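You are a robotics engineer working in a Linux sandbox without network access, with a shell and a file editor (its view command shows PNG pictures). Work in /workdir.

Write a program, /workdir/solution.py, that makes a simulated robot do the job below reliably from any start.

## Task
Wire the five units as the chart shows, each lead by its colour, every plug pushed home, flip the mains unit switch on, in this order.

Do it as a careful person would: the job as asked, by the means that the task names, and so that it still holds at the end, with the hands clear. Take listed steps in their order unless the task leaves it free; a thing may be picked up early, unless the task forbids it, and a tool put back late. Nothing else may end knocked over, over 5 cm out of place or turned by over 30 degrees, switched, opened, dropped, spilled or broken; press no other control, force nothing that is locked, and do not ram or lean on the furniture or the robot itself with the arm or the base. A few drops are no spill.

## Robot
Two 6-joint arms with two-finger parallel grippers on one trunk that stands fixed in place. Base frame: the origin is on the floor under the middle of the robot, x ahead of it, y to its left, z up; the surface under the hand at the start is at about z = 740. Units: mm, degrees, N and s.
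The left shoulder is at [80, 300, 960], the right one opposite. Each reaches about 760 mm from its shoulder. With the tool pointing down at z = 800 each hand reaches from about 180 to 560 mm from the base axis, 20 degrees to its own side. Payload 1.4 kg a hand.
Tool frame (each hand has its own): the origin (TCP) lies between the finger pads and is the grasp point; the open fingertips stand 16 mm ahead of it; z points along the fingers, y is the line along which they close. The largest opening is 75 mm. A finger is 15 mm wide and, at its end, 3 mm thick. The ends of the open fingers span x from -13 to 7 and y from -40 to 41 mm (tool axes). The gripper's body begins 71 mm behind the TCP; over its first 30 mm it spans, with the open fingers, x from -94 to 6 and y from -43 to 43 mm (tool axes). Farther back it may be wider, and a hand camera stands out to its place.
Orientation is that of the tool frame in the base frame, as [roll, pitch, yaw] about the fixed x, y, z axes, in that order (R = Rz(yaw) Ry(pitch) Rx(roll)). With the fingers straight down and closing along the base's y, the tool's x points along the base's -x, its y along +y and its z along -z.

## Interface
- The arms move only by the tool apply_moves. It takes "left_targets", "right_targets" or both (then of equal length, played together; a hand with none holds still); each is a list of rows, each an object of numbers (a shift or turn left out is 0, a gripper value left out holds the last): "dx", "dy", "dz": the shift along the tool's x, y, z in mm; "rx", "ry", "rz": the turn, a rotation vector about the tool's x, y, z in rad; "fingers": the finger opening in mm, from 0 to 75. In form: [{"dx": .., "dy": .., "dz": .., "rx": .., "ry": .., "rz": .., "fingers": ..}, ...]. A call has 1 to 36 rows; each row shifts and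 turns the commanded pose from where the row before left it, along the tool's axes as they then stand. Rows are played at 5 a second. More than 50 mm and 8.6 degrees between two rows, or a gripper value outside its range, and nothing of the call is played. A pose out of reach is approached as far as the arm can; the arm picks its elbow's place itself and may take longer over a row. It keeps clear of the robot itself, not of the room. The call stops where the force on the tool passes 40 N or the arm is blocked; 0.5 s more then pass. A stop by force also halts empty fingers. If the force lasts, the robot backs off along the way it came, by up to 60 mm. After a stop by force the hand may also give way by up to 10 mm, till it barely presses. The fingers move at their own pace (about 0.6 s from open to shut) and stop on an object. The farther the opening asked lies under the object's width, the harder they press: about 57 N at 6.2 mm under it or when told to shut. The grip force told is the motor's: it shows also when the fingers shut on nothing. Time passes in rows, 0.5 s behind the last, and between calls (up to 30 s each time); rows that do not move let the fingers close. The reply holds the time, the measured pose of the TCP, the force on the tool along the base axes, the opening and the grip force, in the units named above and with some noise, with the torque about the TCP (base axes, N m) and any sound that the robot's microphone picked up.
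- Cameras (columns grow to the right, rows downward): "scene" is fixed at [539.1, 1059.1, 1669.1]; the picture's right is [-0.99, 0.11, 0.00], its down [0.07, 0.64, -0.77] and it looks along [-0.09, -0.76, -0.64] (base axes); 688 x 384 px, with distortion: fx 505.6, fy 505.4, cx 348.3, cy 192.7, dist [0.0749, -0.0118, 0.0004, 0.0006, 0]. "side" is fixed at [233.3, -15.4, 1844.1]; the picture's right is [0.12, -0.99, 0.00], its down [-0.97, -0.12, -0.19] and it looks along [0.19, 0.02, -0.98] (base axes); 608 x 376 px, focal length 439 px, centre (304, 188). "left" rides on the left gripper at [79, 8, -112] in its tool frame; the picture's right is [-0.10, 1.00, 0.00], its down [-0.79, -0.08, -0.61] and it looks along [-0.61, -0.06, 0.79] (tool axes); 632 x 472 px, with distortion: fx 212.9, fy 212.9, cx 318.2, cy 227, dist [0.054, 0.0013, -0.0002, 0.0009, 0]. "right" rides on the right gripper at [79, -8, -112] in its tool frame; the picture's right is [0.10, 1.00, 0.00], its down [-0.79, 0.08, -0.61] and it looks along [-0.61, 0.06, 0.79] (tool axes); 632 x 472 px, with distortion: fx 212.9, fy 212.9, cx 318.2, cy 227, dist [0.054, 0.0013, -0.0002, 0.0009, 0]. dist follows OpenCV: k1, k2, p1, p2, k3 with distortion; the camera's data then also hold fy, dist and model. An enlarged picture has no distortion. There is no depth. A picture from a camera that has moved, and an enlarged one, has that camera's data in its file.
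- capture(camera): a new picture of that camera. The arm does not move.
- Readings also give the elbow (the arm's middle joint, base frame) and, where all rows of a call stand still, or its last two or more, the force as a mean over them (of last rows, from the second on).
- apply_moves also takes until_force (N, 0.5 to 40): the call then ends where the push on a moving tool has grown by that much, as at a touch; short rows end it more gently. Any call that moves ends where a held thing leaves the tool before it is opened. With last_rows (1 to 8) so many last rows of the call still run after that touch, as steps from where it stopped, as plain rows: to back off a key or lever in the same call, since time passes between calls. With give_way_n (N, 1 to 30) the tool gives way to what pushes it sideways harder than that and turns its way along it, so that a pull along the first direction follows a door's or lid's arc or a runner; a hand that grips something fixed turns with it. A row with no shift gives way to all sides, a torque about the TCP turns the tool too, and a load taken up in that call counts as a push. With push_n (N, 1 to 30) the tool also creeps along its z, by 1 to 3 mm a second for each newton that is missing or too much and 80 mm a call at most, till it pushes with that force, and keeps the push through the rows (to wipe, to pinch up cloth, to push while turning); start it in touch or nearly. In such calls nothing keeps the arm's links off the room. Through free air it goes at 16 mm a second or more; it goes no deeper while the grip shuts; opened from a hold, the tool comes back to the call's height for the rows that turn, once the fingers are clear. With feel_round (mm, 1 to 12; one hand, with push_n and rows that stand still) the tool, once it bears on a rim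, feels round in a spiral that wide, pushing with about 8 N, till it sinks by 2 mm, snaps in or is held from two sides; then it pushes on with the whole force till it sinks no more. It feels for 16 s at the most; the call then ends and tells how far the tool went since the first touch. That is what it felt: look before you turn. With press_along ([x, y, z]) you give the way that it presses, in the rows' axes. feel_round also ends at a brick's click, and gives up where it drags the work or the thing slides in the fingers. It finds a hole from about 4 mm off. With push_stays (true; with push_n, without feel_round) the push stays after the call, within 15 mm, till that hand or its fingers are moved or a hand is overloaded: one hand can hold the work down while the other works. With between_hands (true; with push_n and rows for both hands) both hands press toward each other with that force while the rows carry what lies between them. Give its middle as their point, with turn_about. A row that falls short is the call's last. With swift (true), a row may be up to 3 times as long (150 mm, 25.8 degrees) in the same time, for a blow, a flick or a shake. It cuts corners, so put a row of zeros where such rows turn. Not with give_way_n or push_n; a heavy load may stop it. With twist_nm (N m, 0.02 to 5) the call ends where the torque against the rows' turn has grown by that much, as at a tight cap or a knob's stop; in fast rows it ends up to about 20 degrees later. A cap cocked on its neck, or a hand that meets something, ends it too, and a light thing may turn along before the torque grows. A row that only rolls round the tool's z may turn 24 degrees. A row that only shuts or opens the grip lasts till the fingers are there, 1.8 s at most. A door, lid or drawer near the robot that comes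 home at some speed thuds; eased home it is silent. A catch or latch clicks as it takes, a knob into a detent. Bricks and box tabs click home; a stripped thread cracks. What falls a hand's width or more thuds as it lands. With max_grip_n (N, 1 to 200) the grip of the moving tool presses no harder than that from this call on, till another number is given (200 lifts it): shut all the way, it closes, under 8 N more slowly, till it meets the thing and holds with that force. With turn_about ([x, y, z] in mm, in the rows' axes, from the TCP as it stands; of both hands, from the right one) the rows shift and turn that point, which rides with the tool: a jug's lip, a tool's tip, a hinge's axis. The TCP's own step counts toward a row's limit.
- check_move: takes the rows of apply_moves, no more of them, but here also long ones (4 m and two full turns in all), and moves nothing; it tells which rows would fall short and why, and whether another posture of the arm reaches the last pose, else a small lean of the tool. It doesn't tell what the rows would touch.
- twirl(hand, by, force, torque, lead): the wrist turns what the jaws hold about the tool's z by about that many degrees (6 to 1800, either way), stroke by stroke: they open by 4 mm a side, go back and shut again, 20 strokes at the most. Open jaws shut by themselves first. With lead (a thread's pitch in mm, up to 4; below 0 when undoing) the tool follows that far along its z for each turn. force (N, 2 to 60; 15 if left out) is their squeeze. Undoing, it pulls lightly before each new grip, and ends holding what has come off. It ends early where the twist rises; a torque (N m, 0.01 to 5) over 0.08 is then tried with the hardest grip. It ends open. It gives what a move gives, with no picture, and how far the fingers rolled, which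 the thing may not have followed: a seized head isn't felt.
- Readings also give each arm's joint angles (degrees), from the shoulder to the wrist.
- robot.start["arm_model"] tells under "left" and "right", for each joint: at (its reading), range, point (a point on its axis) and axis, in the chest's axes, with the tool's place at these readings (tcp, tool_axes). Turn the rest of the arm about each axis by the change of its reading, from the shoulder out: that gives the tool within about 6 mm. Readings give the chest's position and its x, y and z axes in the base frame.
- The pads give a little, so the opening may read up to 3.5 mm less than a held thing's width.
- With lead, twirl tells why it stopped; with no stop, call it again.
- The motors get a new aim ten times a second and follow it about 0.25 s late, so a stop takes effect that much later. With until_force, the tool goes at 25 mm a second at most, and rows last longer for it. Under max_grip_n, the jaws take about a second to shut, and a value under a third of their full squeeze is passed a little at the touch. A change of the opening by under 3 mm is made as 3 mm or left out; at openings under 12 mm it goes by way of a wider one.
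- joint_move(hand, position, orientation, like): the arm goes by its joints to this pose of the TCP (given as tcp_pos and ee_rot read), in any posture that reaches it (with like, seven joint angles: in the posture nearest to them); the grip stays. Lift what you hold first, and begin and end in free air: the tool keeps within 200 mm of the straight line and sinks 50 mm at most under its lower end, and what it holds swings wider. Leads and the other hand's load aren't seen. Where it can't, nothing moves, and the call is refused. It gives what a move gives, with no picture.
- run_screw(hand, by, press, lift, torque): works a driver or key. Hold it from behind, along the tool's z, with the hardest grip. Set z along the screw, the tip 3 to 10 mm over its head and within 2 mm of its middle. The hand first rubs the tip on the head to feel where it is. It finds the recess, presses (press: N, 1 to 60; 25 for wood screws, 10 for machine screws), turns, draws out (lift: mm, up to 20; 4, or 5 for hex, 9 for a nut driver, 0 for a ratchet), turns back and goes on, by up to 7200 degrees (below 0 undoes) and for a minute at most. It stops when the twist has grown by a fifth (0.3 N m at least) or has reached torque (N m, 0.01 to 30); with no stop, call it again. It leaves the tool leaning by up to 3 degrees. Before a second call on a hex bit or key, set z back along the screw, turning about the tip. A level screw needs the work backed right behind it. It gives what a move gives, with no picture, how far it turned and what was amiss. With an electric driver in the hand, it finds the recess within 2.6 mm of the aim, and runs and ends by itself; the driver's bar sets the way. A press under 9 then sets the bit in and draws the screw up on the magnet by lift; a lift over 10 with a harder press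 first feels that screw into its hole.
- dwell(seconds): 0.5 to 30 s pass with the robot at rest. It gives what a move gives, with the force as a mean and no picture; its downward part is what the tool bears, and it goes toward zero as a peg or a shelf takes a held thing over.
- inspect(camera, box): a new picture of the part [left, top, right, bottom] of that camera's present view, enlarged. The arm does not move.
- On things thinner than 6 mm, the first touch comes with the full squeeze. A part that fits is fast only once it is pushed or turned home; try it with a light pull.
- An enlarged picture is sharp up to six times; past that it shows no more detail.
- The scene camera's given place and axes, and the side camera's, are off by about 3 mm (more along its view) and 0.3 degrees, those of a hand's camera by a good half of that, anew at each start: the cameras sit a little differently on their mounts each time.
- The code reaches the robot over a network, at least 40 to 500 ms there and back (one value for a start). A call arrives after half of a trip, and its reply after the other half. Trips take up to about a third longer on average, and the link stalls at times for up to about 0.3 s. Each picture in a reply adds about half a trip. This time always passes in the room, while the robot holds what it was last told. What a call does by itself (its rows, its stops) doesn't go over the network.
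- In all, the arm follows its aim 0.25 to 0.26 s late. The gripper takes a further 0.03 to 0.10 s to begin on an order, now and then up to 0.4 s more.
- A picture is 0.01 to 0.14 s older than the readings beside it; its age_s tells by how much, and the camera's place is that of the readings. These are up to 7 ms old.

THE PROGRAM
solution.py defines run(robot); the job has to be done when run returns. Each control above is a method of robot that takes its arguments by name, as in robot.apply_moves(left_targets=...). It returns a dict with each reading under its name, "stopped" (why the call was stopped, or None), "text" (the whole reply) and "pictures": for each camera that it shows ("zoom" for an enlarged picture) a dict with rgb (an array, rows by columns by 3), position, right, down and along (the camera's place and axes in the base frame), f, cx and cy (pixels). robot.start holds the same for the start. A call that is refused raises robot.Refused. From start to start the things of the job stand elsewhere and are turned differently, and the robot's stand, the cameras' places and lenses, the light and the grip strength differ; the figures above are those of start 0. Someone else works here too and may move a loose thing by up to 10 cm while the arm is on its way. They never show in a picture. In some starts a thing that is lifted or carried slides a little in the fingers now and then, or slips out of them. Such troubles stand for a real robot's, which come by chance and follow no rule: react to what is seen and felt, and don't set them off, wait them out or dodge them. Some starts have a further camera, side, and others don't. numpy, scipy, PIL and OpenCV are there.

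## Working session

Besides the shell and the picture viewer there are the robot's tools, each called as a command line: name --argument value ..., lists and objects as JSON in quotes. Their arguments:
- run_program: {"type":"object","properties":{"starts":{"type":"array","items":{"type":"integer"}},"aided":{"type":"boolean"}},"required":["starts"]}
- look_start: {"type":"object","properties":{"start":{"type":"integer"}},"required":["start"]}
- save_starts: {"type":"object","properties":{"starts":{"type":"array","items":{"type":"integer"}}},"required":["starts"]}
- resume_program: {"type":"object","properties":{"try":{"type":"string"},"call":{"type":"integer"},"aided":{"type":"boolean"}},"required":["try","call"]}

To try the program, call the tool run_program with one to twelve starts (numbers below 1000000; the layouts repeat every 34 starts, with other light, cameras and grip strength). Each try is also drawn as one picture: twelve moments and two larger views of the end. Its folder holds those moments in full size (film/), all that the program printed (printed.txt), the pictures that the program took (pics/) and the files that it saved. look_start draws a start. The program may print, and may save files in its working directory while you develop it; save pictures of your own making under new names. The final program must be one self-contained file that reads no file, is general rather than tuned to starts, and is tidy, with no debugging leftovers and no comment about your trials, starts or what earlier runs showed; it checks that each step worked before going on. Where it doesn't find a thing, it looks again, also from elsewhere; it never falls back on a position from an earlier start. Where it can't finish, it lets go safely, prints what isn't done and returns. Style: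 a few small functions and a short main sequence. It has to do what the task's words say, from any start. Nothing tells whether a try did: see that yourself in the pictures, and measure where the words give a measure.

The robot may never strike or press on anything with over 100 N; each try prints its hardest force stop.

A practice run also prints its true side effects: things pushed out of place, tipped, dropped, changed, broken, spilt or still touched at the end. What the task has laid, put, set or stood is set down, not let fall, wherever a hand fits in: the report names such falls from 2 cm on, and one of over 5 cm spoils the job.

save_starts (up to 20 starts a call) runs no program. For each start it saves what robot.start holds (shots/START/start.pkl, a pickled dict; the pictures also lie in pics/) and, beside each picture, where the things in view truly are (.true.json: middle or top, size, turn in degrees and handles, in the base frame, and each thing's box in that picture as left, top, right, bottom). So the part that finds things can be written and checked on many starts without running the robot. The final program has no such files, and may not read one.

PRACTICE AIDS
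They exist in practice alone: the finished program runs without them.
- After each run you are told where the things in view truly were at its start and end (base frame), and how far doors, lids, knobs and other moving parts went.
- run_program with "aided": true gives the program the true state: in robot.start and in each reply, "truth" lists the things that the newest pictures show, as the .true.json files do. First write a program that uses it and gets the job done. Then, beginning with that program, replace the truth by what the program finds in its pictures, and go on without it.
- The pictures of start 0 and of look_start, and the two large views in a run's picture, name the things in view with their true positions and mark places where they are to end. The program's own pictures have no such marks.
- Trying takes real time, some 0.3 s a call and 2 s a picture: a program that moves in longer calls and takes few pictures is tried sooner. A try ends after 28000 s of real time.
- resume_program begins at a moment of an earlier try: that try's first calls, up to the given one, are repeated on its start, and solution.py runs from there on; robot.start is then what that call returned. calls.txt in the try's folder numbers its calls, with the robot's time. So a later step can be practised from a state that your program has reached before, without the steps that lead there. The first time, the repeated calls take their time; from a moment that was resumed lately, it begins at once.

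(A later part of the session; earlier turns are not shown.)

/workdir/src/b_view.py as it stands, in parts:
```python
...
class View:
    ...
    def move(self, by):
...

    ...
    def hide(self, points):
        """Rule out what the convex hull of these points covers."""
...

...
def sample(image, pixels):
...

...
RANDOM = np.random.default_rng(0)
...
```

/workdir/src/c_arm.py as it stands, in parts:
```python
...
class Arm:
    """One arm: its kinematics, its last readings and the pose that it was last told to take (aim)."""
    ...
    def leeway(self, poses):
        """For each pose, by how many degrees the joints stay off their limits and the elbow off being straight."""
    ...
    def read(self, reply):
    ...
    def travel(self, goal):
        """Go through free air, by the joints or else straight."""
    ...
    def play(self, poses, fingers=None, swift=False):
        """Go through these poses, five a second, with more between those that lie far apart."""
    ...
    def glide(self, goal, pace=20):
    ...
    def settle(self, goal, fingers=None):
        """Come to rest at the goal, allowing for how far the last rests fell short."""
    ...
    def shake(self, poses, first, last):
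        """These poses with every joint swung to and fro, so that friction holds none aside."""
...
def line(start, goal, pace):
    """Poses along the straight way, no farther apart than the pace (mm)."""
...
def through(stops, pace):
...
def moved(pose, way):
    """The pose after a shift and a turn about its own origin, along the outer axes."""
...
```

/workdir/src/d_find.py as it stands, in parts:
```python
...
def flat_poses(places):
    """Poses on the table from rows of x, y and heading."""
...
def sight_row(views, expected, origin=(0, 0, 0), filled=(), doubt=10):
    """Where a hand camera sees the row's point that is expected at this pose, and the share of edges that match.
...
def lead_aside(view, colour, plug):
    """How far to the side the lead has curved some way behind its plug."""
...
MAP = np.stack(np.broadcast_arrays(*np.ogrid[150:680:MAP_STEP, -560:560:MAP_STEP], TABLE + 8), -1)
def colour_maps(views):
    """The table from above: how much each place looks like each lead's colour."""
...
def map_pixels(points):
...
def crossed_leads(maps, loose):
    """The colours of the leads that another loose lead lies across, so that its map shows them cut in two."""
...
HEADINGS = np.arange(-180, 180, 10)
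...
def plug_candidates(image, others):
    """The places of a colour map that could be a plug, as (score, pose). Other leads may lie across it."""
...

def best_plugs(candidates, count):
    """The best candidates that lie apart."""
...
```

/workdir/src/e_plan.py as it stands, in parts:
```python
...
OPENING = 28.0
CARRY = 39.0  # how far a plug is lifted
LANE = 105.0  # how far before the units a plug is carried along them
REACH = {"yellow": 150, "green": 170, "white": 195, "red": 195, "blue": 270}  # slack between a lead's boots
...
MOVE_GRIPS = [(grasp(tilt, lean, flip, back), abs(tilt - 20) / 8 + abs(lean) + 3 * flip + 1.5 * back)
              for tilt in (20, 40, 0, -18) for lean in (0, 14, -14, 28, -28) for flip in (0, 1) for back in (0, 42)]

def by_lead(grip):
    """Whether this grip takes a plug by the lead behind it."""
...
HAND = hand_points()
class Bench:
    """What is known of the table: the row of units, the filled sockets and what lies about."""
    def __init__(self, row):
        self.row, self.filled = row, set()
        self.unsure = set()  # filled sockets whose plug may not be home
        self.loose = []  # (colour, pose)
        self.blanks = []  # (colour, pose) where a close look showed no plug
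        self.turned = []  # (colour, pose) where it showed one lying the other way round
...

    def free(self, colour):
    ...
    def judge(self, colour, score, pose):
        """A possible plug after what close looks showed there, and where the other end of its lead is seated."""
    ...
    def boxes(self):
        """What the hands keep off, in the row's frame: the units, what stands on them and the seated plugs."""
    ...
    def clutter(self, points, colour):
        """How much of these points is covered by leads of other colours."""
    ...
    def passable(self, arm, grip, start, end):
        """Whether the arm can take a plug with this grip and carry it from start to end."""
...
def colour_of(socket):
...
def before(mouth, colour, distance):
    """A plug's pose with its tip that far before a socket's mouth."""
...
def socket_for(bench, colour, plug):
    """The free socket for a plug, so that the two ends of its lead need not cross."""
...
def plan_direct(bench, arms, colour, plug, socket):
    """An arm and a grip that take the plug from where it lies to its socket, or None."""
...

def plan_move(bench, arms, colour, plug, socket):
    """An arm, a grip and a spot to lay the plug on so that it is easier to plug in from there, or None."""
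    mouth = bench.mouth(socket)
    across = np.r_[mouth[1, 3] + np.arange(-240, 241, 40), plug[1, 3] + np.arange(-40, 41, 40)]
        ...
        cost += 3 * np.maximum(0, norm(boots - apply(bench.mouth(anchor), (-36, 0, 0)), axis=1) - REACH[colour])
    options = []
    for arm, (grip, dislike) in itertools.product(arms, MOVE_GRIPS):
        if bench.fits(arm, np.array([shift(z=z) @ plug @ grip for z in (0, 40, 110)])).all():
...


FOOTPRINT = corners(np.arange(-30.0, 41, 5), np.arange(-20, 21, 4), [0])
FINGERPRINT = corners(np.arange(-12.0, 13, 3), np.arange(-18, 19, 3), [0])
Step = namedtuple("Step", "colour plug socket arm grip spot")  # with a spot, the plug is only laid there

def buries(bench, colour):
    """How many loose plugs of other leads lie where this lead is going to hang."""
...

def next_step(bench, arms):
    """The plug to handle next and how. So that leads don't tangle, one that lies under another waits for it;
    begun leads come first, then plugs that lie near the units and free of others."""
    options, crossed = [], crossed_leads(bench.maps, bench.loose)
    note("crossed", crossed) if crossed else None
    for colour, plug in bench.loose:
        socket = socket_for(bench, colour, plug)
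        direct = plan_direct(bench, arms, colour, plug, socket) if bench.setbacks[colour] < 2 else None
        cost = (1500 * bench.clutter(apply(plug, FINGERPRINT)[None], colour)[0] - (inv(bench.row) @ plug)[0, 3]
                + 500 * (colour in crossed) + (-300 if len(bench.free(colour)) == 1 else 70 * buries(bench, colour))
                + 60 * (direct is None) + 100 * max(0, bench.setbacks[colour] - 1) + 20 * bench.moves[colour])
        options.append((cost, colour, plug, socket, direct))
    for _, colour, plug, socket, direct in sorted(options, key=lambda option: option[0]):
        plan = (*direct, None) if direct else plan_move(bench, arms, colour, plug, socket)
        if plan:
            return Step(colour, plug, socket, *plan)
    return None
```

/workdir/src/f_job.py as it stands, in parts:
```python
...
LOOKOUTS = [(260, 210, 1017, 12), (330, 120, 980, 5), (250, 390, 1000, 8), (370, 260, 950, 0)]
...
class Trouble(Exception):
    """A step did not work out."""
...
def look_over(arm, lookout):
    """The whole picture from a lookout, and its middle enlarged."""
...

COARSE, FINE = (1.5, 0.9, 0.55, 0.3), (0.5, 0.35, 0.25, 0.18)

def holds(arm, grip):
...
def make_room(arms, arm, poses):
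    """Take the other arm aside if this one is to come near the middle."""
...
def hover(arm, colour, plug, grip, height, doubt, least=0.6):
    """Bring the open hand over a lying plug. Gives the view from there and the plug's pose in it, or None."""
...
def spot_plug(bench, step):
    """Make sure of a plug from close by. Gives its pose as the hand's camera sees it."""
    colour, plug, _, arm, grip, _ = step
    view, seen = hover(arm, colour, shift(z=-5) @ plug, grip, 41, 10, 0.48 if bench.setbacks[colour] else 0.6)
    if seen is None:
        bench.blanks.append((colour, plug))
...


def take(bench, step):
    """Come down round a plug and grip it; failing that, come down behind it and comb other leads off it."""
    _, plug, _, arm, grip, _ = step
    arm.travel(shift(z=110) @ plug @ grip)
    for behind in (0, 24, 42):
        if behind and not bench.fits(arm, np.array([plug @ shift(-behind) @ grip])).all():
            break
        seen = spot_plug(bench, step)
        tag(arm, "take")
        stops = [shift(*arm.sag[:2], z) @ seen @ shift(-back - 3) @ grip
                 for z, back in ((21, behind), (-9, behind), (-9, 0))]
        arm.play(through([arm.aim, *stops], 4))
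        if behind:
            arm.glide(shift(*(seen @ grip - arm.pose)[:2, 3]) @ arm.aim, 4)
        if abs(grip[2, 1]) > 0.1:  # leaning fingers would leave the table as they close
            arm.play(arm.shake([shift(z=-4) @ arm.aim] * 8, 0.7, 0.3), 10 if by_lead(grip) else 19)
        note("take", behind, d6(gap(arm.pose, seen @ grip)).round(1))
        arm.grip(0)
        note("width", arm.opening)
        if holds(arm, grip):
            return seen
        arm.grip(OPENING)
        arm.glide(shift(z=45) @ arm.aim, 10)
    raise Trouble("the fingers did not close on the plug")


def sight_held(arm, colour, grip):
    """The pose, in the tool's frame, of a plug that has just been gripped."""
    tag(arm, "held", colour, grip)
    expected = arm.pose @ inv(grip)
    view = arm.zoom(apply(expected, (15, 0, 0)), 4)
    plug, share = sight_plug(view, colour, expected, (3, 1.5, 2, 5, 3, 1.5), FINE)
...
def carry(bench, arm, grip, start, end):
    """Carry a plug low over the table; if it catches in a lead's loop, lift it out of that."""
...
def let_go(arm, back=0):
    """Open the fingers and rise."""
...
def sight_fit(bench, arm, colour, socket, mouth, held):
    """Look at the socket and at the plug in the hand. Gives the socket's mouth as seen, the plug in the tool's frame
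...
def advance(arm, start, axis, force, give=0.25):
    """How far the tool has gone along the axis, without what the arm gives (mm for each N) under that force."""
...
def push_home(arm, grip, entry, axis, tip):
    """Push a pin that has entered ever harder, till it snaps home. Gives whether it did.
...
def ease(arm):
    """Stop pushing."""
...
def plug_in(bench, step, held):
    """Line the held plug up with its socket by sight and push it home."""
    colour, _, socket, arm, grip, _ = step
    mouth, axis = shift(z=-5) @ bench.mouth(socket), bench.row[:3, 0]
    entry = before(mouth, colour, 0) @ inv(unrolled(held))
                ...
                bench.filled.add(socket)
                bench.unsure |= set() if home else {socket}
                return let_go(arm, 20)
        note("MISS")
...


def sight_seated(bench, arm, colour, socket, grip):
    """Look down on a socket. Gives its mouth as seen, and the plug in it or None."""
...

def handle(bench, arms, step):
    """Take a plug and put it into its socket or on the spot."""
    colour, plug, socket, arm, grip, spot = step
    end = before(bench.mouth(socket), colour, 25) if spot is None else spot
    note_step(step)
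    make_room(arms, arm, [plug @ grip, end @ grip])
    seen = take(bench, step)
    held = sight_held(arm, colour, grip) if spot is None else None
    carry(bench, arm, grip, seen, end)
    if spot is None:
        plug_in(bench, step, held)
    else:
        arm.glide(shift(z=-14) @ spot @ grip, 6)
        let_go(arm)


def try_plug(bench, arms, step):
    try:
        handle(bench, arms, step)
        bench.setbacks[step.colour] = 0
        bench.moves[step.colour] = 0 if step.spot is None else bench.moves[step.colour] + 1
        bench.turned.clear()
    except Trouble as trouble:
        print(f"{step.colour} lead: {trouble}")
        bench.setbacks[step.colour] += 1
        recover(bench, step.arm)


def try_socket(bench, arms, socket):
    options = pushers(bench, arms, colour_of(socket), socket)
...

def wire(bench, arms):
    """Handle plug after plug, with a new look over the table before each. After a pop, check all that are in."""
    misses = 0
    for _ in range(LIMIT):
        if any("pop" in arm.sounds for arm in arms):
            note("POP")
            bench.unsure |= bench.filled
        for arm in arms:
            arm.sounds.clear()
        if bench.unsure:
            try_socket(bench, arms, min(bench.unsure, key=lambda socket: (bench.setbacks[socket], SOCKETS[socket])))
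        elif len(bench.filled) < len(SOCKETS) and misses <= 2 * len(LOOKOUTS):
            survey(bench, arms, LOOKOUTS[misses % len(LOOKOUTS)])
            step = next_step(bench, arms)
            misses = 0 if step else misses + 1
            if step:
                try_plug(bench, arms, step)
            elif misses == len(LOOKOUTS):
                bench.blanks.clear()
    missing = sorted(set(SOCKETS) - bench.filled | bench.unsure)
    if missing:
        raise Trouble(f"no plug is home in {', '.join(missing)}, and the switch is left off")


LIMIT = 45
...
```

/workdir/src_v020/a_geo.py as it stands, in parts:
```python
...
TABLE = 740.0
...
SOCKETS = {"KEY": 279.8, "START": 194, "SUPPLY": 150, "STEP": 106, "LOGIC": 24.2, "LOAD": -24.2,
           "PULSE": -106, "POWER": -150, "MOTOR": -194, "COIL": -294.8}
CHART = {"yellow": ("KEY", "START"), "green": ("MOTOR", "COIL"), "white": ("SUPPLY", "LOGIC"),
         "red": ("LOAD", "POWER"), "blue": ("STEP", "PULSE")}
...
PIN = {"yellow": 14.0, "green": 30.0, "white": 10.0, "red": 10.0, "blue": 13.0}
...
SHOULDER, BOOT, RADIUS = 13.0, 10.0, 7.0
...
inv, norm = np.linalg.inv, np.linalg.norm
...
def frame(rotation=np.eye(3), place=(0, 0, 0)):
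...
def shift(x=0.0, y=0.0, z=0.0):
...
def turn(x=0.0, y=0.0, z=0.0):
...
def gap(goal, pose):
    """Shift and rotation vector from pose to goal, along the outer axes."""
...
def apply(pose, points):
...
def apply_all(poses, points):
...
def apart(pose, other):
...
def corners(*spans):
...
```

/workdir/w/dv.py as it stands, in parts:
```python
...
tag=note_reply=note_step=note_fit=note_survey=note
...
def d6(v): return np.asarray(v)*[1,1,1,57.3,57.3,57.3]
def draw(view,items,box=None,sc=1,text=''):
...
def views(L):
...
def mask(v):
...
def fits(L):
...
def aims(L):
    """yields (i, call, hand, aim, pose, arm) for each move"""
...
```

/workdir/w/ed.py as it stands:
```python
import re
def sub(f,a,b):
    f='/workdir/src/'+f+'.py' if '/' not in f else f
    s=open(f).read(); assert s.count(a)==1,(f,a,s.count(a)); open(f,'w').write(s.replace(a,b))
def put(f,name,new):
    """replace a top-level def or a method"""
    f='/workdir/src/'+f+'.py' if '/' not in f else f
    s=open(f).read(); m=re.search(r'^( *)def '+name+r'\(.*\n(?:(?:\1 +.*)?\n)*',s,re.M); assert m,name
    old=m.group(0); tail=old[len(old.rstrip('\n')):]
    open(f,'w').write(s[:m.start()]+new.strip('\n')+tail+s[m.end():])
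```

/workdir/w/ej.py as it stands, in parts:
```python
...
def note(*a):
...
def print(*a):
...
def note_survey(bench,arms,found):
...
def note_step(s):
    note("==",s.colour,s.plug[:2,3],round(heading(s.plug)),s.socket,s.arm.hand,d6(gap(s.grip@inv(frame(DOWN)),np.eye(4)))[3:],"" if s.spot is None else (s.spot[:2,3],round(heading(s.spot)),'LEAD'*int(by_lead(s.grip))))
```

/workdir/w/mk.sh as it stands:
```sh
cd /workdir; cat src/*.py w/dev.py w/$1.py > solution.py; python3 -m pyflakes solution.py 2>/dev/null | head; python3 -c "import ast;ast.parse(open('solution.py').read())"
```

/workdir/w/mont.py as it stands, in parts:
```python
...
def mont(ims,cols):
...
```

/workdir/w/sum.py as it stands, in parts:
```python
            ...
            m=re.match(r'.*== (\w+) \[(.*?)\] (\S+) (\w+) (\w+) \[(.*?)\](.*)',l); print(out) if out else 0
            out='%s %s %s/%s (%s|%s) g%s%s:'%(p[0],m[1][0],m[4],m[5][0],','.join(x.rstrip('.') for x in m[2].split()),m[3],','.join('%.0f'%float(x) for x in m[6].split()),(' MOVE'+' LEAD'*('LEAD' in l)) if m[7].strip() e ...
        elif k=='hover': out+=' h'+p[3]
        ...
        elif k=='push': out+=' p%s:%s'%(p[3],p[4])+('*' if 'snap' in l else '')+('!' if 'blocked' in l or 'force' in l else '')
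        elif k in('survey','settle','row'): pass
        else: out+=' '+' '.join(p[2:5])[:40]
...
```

View /workdir/w/m.png

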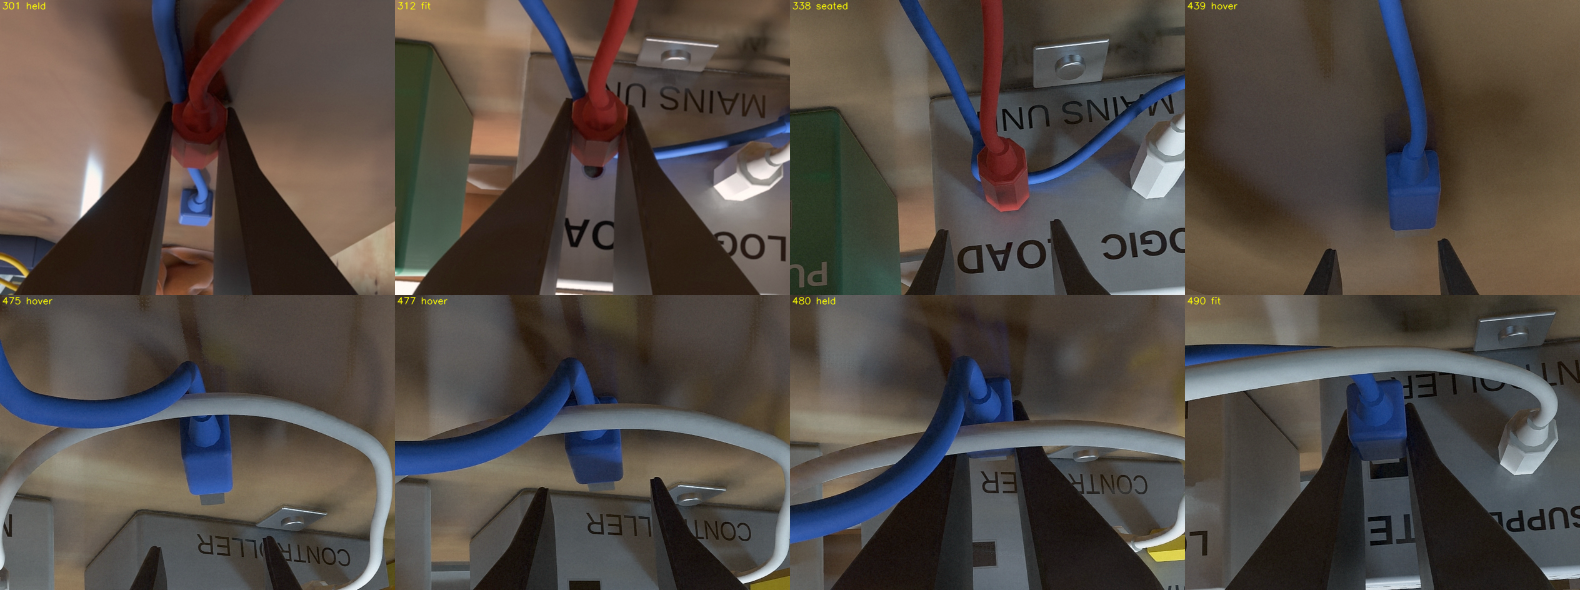

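```bash
cd /workdir && cat > w/zn.py <<'EOF'
from dv import *
import re,os
def first_survey(run,k=0):
    L=loadlog(run); V=[v for v in views(L[:16] if k==0 else L) if v.tag[:1]==('survey',)][4*k:4*k+4]
    _,filled,row=V[0].tag; bench=Bench(row); bench.filled=set(filled); found={c:[] for c in CHART}; bench.maps=dict.fromkeys(CHART,0)
    for pair in (V[:2],V[2:]):
        side=1 if pair[0].hand=='left' else -1
        [mask(v) for v in pair]; r,sh=sight_row(pair,row,filled=filled)
        for v in pair:
            v.move(row@inv(r))
            for box in bench.boxes(): v.hide(apply(row,corners(*box.T)))
        maps={c:im*(MAP[...,1]*side>-110) for c,im in colour_maps(pair).items()}
        for c,im in maps.items():
            bench.maps[c]=np.maximum(bench.maps[c],im*(MAP[...,1]*side>=0))
            found[c]+=[bench.judge(c,s,p) for s,p in plug_candidates(im,sum(maps.values())-im) if p[1,3]*side>-70]
    bench.loose=[(c,p) for c in CHART for s,p in best_plugs(found[c],len(bench.free(c))) if s>1]
    return bench,L[0]['reply']
if __name__=='__main__':
    runs={}
    for d in sorted(glob.glob('runs/01[89]*')+glob.glob('runs/02[02]*')): runs[int(d.split('start')[1])]=d[5:]
    out={}
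    for n in sorted(runs):
        b,st=first_survey(runs[n]); out[n]=(b.row,b.maps,b.loose,{k:v for k,v in st.items() if k!='truth'})
    pickle.dump(out,open('w/first.pkl','wb'))
EOF
time python3 w/zn.py && cat > w/zn2.py <<'EOF'
from dv import *
D=pickle.load(open('w/first.pkl','rb')); ims=[]
COL=dict(yellow=(0,220,220),green=(0,200,0),white=(255,255,255),red=(0,0,255),blue=(255,120,0))
for n,(row,maps,loose,_) in D.items():
    im=np.clip(sum(maps[c][...,None]*COL[c] for c in CHART),0,255).astype(np.uint8)
    for c in CHART:
        r,l=sorted(SOCKETS[s] for s in CHART[c]); t=np.linspace(0,np.pi,20)
        P=apply(row,np.c_[-0.56*REACH[c]*np.sin(t)**.6,(l+r)/2+(l-r)/2*np.cos(t),0*t])
        cv2.polylines(im,[map_pixels(P).round().astype(np.int32)],False,tuple(v*.45 for v in COL[c]),1)
    im=im[195:25:-1,510:50:-1].copy(); im=cv2.resize(im,None,fx=.8,fy=.8,interpolation=cv2.INTER_AREA)
    cv2.putText(im,f'{n} {"".join(c[0] for c in crossed_leads(maps,loose))}',(2,12),0,.45,(255,0,255),1); ims.append(im)
cv2.imwrite('w/m.png',mont(ims,4))
EOF
python3 w/zn2.py
```

```text
real	1m9.645s
user	1m38.501s
sys	0m2.680s
```

View /workdir/w/m.png

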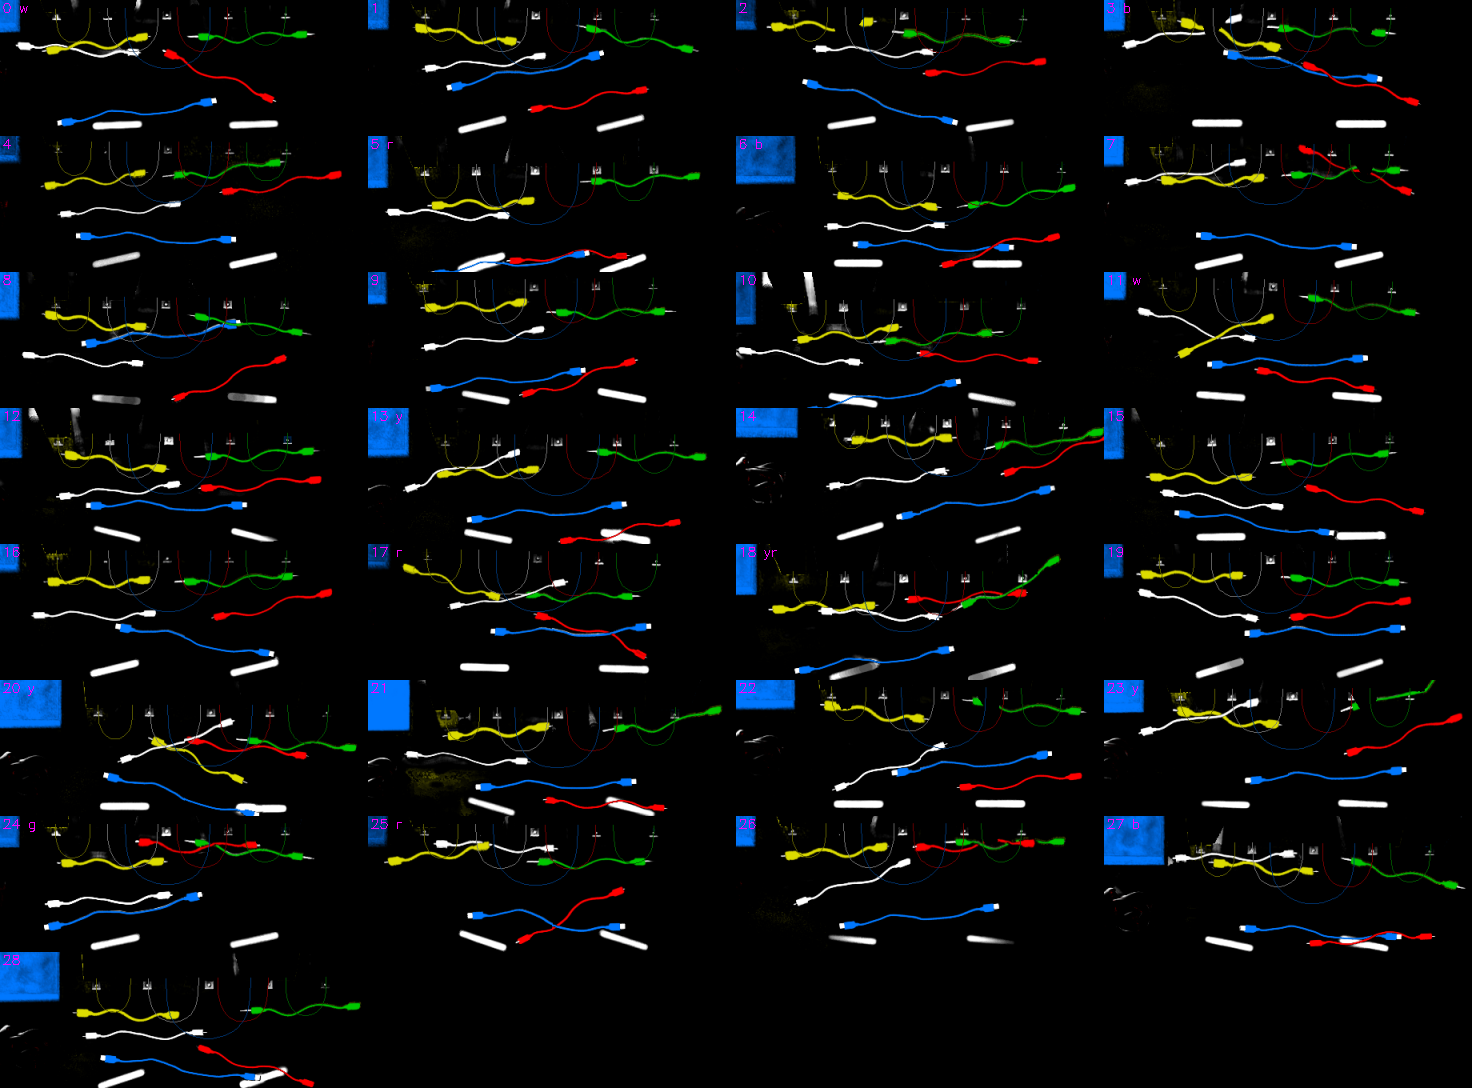

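```bash
cd /workdir && python3 - <<'EOF'
import sys; sys.path.insert(0,'w')
from dv import *
L=loadlog('022_start26'); V=[v for v in views(L) if v.call=='inspect']
ims=[]
for i in (14,209,215,221,245,251,708,721):
    v=min(V,key=lambda v:abs(v.i-i)); ims.append(cv2.resize(draw(v,[],text=f'{v.i} {v.tag[0]}'),(395,295)))
cv2.imwrite('w/m.png',mont(ims,4))
EOF
grep -E "^(2[4-7][0-9]|3[89][0-9]|40[0-9]) " runs/022_start26/notes.txt | grep -vE "survey|lead|hover" | cut -c1-120 | head -24
```

```text
242 t449 == red [410.  84.] 80 LOAD right [  0. -40.   0.] 
249 t468 take 0 [ 4.5  1.1  0.7  0.6 -0.8 -0.5]
250 t469 width 13.2
251 t469 held 0.8 [-3.2 -1.9 -2.4  1.7 -1.1 -0.5]
254 t476 SNAG [-25. -48. -25.]
257 t480 SNAG [-27.  -2.  13.]
273 t501 == red [436.  88.] 20 LOAD left [  0. -40.   0.] 
387 t691 == red [414.  90.] 40 LOAD right [  0. -20.   0.] (array([376.8 , -22.63]), 0, '')
394 t713 take 0 [ 4.1  4.   4.9  1.1 -1.4  0.3]
395 t714 width 12.9
397 t718 SNAG [-42. -50. -10.]
401 t723 SNAG [-18. -27.   2.]
```

View /workdir/w/m.png

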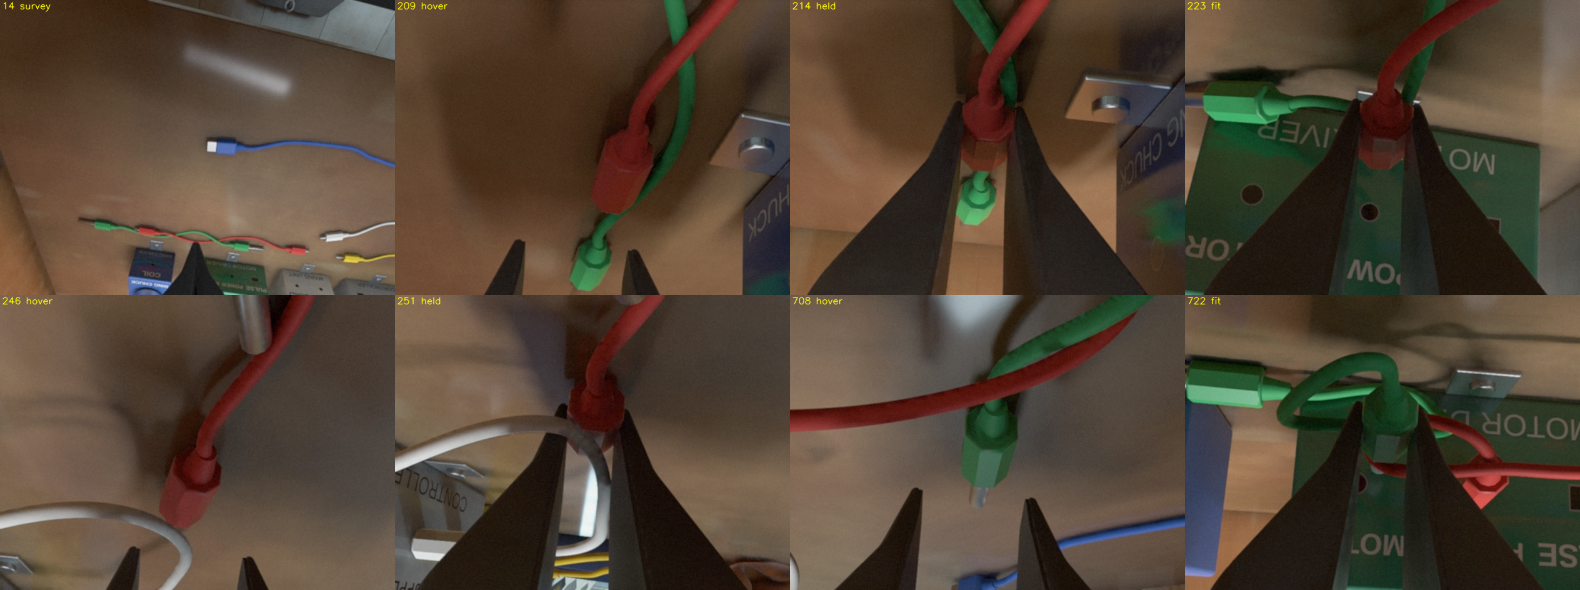

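```bash
cd /workdir && cp -r src src_v022 && cat > w/p2.py <<'EOF'
from ed import *
# ---- survey from more lookouts, pins out of the white map
put('f_job','survey','''
def map_side(bench, arm, lookout):
    """The colour maps of what one hand sees of the table from a lookout."""
    tag(arm, "survey", set(bench.filled), bench.row)
    views = look_over(arm, lookout)
    row, share = sight_row(views, bench.row, filled=bench.filled)
    for view in views:
        view.move(bench.row @ inv(row) if share > 0.65 else np.eye(4))
        for box in bench.boxes():
            view.hide(apply(bench.row, corners(*box.T)))
    return {colour: image * (MAP[..., 1] * arm.side > -110) for colour, image in colour_maps(views).items()}


def survey(bench, arms):
    """Note where the leads and their loose plugs lie now. While a plug is missing, look from other places too."""
    found, bench.maps = {colour: [] for colour in CHART}, dict.fromkeys(CHART, 0)
    for lookout in LOOKOUTS:
        for arm in arms:
            maps = map_side(bench, arm, lookout)
            for colour, image in maps.items():
                bench.maps[colour] = np.maximum(bench.maps[colour], image * (MAP[..., 1] * arm.side >= 0))
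                found[colour] += [bench.judge(colour, score, pose)
                                  for score, pose in plug_candidates(image, sum(maps.values()) - image)
                                  if pose[1, 3] * arm.side > -70]
        plugs = [(score, colour, pose) for colour in CHART
                 for score, pose in best_plugs(found[colour], len(bench.free(colour)))]
        if sum(score > 1.25 for score, _, _ in plugs) + len(bench.filled) == len(SOCKETS):
            break
    bench.loose = [(colour, pose) for score, colour, pose in plugs if score > 1.0]
    for colour, pose in bench.loose:  # a pin shines like a white lead
        ends = map_pixels(apply(pose, corners((SHOULDER + 6, SHOULDER + PIN[colour]), [0], [0]))).round().astype(int)
        cv2.line(bench.maps["white"], *ends.tolist(), 0, 9)
    note_survey(bench, arms, found)
''')
sub('d_find','''def best_plugs(''','''def stretches(image, count):
    """Some straight stretches of the lead on a colour map, picked by chance, each as the pose of its middle."""
    found = []
    for cell in RANDOM.permutation(np.argwhere((image > 0.6) & (cv2.blur(image, (7, 7)) < 0.5)))[:count]:
        poses = flat_poses(corners(*MAP[tuple(cell)][:2, None], HEADINGS)) @ shift(z=RADIUS)
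        along = sample(image, map_pixels(apply_all(poses, corners(np.arange(-14, 15, 2), [0], [0])))).mean(1)
        found += [pose for pose, score in zip(poses, along) if score > max(0.6, along.max() - 1e-3)]
    return found


def best_plugs(''')
# ---- planning
sub('e_plan','''def plan_move(bench, arms, colour, plug, socket):
    """An arm, a grip and a spot to lay the plug on so that it is easier to plug in from there, or None."""
    mouth''','''def rate_spots(bench, arms, colour, plug, socket):
    """Spots that a plug could be laid on so that it is easier to plug in, and what speaks against each."""
    mouth''')
sub('e_plan','''    options = []
    for arm, (grip, dislike) in itertools.product(arms, MOVE_GRIPS):''','''    return spots, cost


def plan_move(bench, arms, colour, plug, socket, grips=MOVE_GRIPS):
    """An arm, a grip and a spot to lay the plug on, or None."""
    (spots, cost), options = rate_spots(bench, arms, colour, plug, socket), []
    for arm, (grip, dislike) in itertools.product(arms, grips):''')
sub('e_plan','''FOOTPRINT = ''','''def plan_roll(bench, arms, step):
    """A pose in which the plug, let go, tips over onto its next face."""
    spots, cost = rate_spots(bench, arms, step.colour, step.plug, step.socket)
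    spots = np.concatenate([spots @ shift(z=5) @ turn(y=12) @ turn(x=roll) for roll in ROLLS])
    good = np.flatnonzero(step.arm.leeway(spots @ step.grip) > 7)
    for spot in spots[good[np.argsort(np.tile(cost, len(ROLLS))[good])[:100]]]:
        if bench.passable(step.arm, step.grip, step.plug, spot):
            return spot
    raise Trouble("there is no room to roll the plug over")


def plan_tug(bench, arms, colour):
    """A step that draws a lead out by a stretch that is clear of other leads and not near a seated end, or None."""
    def doubt(pose):
        seated = [apart(pose, bench.mouth(socket) @ shift(-36)) for socket in set(CHART[colour]) & bench.filled]
        return 1000 * bench.clutter(apply(pose, FINGERPRINT)[None], colour)[0] - min(seated + [120])
    grips, socket = [option for option in MOVE_GRIPS if by_lead(option[0])], bench.free(colour)[0]
    for stretch in sorted(stretches(bench.maps[colour], 20), key=doubt)[:12]:
        plan = plan_move(bench, arms, colour, stretch @ shift(BY_LEAD), socket, grips)
        if plan:
            return Step(colour, stretch @ shift(BY_LEAD), socket, *plan, tug=True)
    return None


ROLLS = (66, -66)
FOOTPRINT = ''')
sub('e_plan','''Step = namedtuple("Step", "colour plug socket arm grip spot")  # with a spot, the plug is only laid there''',
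'''PLUGPRINT = corners(np.arange(-12.0, 28, 3), np.arange(-18, 19, 3), [0])
# With a spot, the plug is only laid there. In a tug it is an imagined plug, just ahead of the stretch to be gripped.
Step = namedtuple("Step", "colour plug socket arm grip spot tug", defaults=[False])''')
sub('e_plan','for back in (0, 42)]','for back in (0, BY_LEAD)]')
sub('e_plan','CARRY = 39.0','BY_LEAD = 42.0  # how far behind a plug its lead is gripped\nCARRY = 39.0')
put('e_plan','next_step','''
def next_step(bench, arms):
    """The plug to handle next and how. So that leads don't tangle, one that lies under another waits for it;
    begun leads come first, then plugs that lie near the units and free of others. A lead whose plug is
    hidden, out of reach or keeps failing is drawn out."""
    options, crossed = [], crossed_leads(bench.maps, bench.loose)
    note("crossed", crossed) if crossed else None
    for colour, plug in bench.loose:
        socket = socket_for(bench, colour, plug)
        direct = plan_direct(bench, arms, colour, plug, socket) if bench.setbacks[colour] < 2 else None
        cost = (2500 * bench.clutter(apply(plug, PLUGPRINT)[None], colour)[0] - (inv(bench.row) @ plug)[0, 3]
                + 500 * (colour in crossed) + (-300 if len(bench.free(colour)) == 1 else 70 * buries(bench, colour))
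                + 60 * (direct is None) + 100 * max(0, bench.setbacks[colour] - 1) + 20 * bench.moves[colour])
        options.append((cost, colour, plug, socket, direct))
    note("costs", [(colour[0], socket, round(cost)) for cost, colour, _, socket, _ in options])
    for _, colour, plug, socket, direct in sorted(options, key=lambda option: option[0]):
        plan = (*direct, None) if direct else plan_move(bench, arms, colour, plug, socket)
        step = plan_tug(bench, arms, colour) if not plan or bench.setbacks[colour] % 4 == 3 else None
        if step or plan:
            return step or Step(colour, plug, socket, *plan)
    tugs = (plan_tug(bench, arms, colour) for colour in sorted(CHART, key=bench.moves.__getitem__) if bench.free(colour))
    return next(filter(None, tugs), None)
''')
sub('e_plan','''        self.unsure = set()  # filled sockets whose plug may not be home
''','''        self.unsure = set()  # filled sockets whose plug may not be home
        self.latched = set()  # sockets in which a plug was heard to snap home
''')
# ---- taking
sub('f_job','''    colour, plug, _, arm, grip, _ = step
    view, seen = hover(arm, colour, shift(z=-5) @ plug, grip, 41, 10, 0.48 if bench.setbacks[colour] else 0.6)
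''','''    colour, plug, arm, grip = step.colour, step.plug, step.arm, step.grip
    view, seen = hover(arm, colour, shift(z=-5) @ plug, grip, 41, 10, 0.48 if bench.setbacks[colour] else 0.6)
    if step.tug:
        return plug @ shift(0, lead_aside(view, colour, shift(z=-5) @ plug), -5)
''')
put('f_job','take','''
def take(bench, step):
    """Come down round a plug and grip it. Where other leads are in the way, come down behind it,
    comb them off it and draw it back out from under them."""
    plug, arm, grip = step.plug, step.arm, step.grip
    crowded = bench.clutter(apply(plug, PLUGPRINT)[None], step.colour)[0] > 0.03
    ways = (24, 42, 0) if crowded != bench.setbacks[step.colour] % 2 else (0, 24, 42)
    arm.travel(shift(z=110) @ plug @ grip)
    for behind in (0,) if by_lead(grip) else ways:
        if behind and not bench.fits(arm, np.array([plug @ shift(-behind) @ grip])).all():
            continue
        seen = spot_plug(bench, step)
        tag(arm, "take")
        stops = [shift(*arm.sag[:2], z) @ seen @ shift(-back - 3) @ grip
                 for z, back in ((21, behind), (-9, behind), (-9, 0))]
        arm.play(through([arm.aim, *stops], 4))
        if behind:
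            arm.glide(shift(*(seen @ grip - arm.pose)[:2, 3]) @ arm.aim, 4)
        if abs(grip[2, 1]) > 0.1:  # leaning fingers would leave the table as they close
            arm.play(arm.shake([shift(z=-4) @ arm.aim] * 8, 0.7, 0.3), 10 if by_lead(grip) else 19)
        note("take", behind, d6(gap(arm.pose, seen @ grip)).round(1))
        arm.grip(0)
        note("width", arm.opening)
        if holds(arm, grip):
            if behind:
                arm.glide(shift(z=3) @ seen @ shift(-behind) @ grip, 4)
            return seen @ shift(-behind)
        arm.grip(OPENING)
        arm.glide(shift(z=45) @ arm.aim, 10)
    raise Trouble("the fingers did not close on the plug")
''')
sub('f_job','''    colour, _, socket, arm, grip, _ = step
    mouth, axis''','''    colour, socket, arm, grip = step.colour, step.socket, step.arm, step.grip
    mouth, axis''')
sub('f_job','''                bench.unsure |= set() if home else {socket}
''','''                (bench.latched if home else bench.unsure).add(socket)
''')
put('f_job','secure','''
def push_again(bench, arm, grip, socket, mouth, plug):
    """Push a plug that stands out of its socket home with a fresh grip; if that keeps failing, draw it out."""
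    colour, axis, goal = colour_of(socket), bench.row[:3, 0], shift(*plug[:3, 3]) @ frame(mouth[:3, :3]) @ grip
    arm.settle(shift(z=20) @ goal)
    arm.glide(moved(shift(z=-2) @ goal, arm.sag), 4)
    arm.grip(0)
    note("regrip", d6(gap(arm.pose, goal)).round(1), arm.opening)
    arm.sounds.discard("snap")
    if not holds(arm, grip):
        raise Trouble("the fingers did not close on the plug")
    _, held, entry = sight_fit(bench, arm, colour, socket, mouth, sight_held(arm, colour, grip))
    if push_home(arm, grip, entry, axis, apply(held, (SHOULDER + PIN[colour], 0, 0))):
        return bench.latched.add(socket)
    if bench.setbacks[socket] % 2:
        arm.play(arm.shake(line(arm.aim, shift(*-axis * 100) @ arm.aim, 4), 0.9, 0.9))
        ease(arm)
        note("DRAWN", round(advance(arm, entry, axis, 0), 1))
        if advance(arm, entry, axis, 0) < -3:
            lay_down(bench, arm)
    raise Trouble("the plug is not home")


def secure(bench, arms, socket, arm, grip):
    """Look at a plug that may not be home, and push it in if it stands out or has never snapped."""
    over = shift(z=100) @ before(bench.mouth(socket), colour_of(socket), 0) @ grip
    make_room(arms, arm, [over])
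    arm.travel(over)
    mouth, plug = sight_seated(bench, arm, colour_of(socket), socket, grip)
    if plug is None or apply(inv(mouth) @ plug, (SHOULDER, 0, 0))[0] < -2:
        bench.latched.discard(socket)
    if plug is None:
        bench.filled.remove(socket)
    elif socket not in bench.latched:
        push_again(bench, arm, grip, socket, mouth, plug)
    bench.unsure.remove(socket)
''')
put('f_job','recover','''
def lay_down(bench, arm):
    """Put what the hand holds on the table, clear of the units."""
    tag(arm, "recover")
    ease(arm)
    if 0.5 < arm.opening < OPENING - 4:
        tips = apply(arm.pose, (0, 0, 16))
        back = np.clip(apply(inv(bench.row), tips)[0] + 110, 0, 110) if tips[2] > TABLE + 15 else 0
        arm.glide(shift(-back) @ arm.aim, 8)
        arm.glide(shift(z=TABLE - 12 - tips[2]) @ arm.aim, 6)
''')
put('f_job','handle','''
def handle(bench, arms, step):
    """Take a plug and put it into its socket or on the spot. Gives whether it went in."""
    colour, plug, socket, arm, grip, spot, _ = step
    end = before(bench.mouth(socket), colour, 25) if spot is None else spot
    note_step(step)
    make_room(arms, arm, [plug @ grip, end @ grip])
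    seen = take(bench, step)
    if colour == "blue" and spot is None and arm.opening < BLUE_WIDTH:
        end = spot = plan_roll(bench, arms, step)
        note("ROLL", spot[:3, 3], d6(gap(spot, np.eye(4)))[3:])
        make_room(arms, arm, [end @ grip])
    held = sight_held(arm, colour, grip) if spot is None else None
    carry(bench, arm, grip, seen, end)
    if spot is None:
        plug_in(bench, step, held)
    else:
        arm.glide(shift(z=-14) @ spot @ grip, 6)
        let_go(arm)
    return spot is None
''')
sub('f_job','COARSE, FINE =','BLUE_WIDTH = 13.6  # a blue plug that the fingers find narrower lies on its side\nCOARSE, FINE =')
put('f_job','try_plug','''
def try_plug(bench, arms, step):
    try:
        bench.moves[step.colour] = 0 if handle(bench, arms, step) else bench.moves[step.colour] + 1
        bench.setbacks[step.colour] = 0
        bench.blanks.clear()
        bench.turned.clear()
    except Trouble as trouble:
        print(f"{step.colour} lead: {trouble}")
        bench.setbacks[step.colour] += 1
        lay_down(bench, step.arm)
        let_go(step.arm, 10)
''')
put('f_job','wire','''
def wire(bench, arms):
    """Handle plug after plug, with a new look over the table before each. After a pop, check all that are in."""
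    for _ in range(LIMIT):
        if any("pop" in arm.sounds for arm in arms):
            note("POP")
            bench.unsure |= bench.filled
        for arm in arms:
            arm.sounds.clear()
        if bench.unsure:
            try_socket(bench, arms, min(bench.unsure, key=lambda socket: (bench.setbacks[socket], SOCKETS[socket])))
        elif len(bench.filled) < len(SOCKETS):
            survey(bench, arms)
            step = next_step(bench, arms)
            if step:
                try_plug(bench, arms, step)
            else:
                bench.blanks.clear()
    missing = sorted(set(SOCKETS) - bench.filled | bench.unsure)
    if missing:
        raise Trouble(f"no plug is home in {', '.join(missing)}, and the switch is left off")
''')
sub('w/../w/ej.py'.replace('w/../','/workdir/'),"'LEAD'*int(by_lead(s.grip))","'LEAD'*int(by_lead(s.grip))+' TUG'*s.tug")
sub('/workdir/w/sum.py',"' LEAD'*('LEAD' in l))","' LEAD'*('LEAD' in l)+' TUG'*('TUG' in l))")
sub('/workdir/w/sum.py',"('survey','settle','row')","('survey','settle','row','costs')")
EOF
(cd w && python3 p2.py) && sh w/mk.sh ej && cat > w/rs.py <<'EOF'
from dv import *
# rs.py run call : state for resuming the whole program from that call
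run,idx=sys.argv[1],int(sys.argv[2]); L=loadlog(run); A={}
for i,l,arm in aims(L[:idx+1]): A[arm.hand]=arm.aim
t=next(l['tag'] for l in L[idx+1:] if l['tag'][:1]==('survey',))
pickle.dump(dict(start=L[0]['reply'],aims=A,filled=t[1],row=t[2]),open('w/state.pkl','wb')); print(t[1],L[idx]['tag'][:1],L[idx+1]['tag'][:1])
open('w/er.py','w').write(open('w/ej.py').read()+'''
def main(robot):
    global LIMIT,ROLLS
    P=pickle.load(open('/workdir/w/state.pkl','rb'))
    class F: start=P['start']
    arms=[Arm(F,h) for h in('left','right')]
    for arm in arms: arm.robot=robot; arm.read(robot.start); arm.aim=P['aims'][arm.hand]
    bench=Bench(P['row']); bench.filled=set(P['filled']); bench.latched=set(P['filled'])
    '''+(sys.argv[3] if len(sys.argv)>3 else '')+'''
    try: wire(bench,arms)
    except Trouble as t: print(t)
''')
EOF
cat > w/chk2.py <<'EOF'
from zn import *
for run,k in(('022_start11',8),('022_start11',12),('022_start26',7),('022_start26',19),('022_start26',20)):
    b,st=first_survey(run,k)
    class F: start=st
    arms=[Arm(F,h) for h in('left','right')]
    for c,p in b.loose:
        e=map_pixels(apply(p,corners((19,13+PIN[c]),[0],[0]))).round().astype(int); cv2.line(b.maps['white'],*e.tolist(),0,9)
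    next_step.__globals__['note']=lambda *a: print('  ',*a)
    s=next_step(b,arms); print(run,k,[(c[0],p[:2,3],round(float(b.clutter(apply(p,PLUGPRINT)[None],c)[0]),3)) for c,p in b.loose])
    if s: print('  ->',s.colour,s.socket,s.arm.hand,s.plug[:2,3],s.tug,None if s.spot is None else s.spot[:2,3])
    if k==12:
        sp=plan_roll(b,arms,s); print('roll',sp[:3,3],d6(gap(sp,np.eye(4)))[3:],apply(sp@s.grip,HAND)[:,2].min(),apply(sp@s.grip,HAND[:104])[:,2].min())
EOF
python3 w/chk2.py
```

```text
   crossed {'blue'}
   costs [('r', 'POWER', 757), ('r', 'LOAD', 415), ('b', 'PULSE', 708), ('b', 'STEP', 781)]
022_start11 8 [('r', array([ 248., -202.]), 0.171), ('r', array([294.,  64.]), 0.075), ('b', array([ 324., -176.]), 0.006), ('b', array([304., 178.]), 0.0)]
  -> red LOAD right [294.  64.] False None
   costs [('b', 'PULSE', 205)]
022_start11 12 [('b', array([ 326., -160.]), 0.005)]
  -> blue PULSE left [ 326. -160.] False None
roll [ 434.94 -110.67  752.  ] [-65.75  10.64   6.91] 735.4905709851565 735.4905709851565
   costs [('g', 'MOTOR', 535), ('r', 'LOAD', 117), ('b', 'STEP', 454), ('b', 'PULSE', 355)]
022_start26 7 [('g', array([404., -14.]), 0.167), ('r', array([410.,  84.]), 0.122), ('b', array([268., 176.]), 0.0), ('b', array([ 310., -166.]), 0.001)]
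  -> red LOAD right [410.  84.] False None
   costs [('g', 'MOTOR', 159), ('b', 'STEP', 404), ('b', 'PULSE', 283)]
022_start26 19 [('g', array([384.,  24.]), 0.009), ('b', array([266., 178.]), 0.007), ('b', array([ 312., -172.]), 0.001)]
  -> green MOTOR right [384.  24.] False None
   costs [('b', 'STEP', 334), ('b', 'PULSE', 213)]
022_start26 20 [('b', array([266., 178.]), 0.007), ('b', array([ 312., -172.]), 0.001)]
  -> blue PULSE left [ 312. -172.] False None
```

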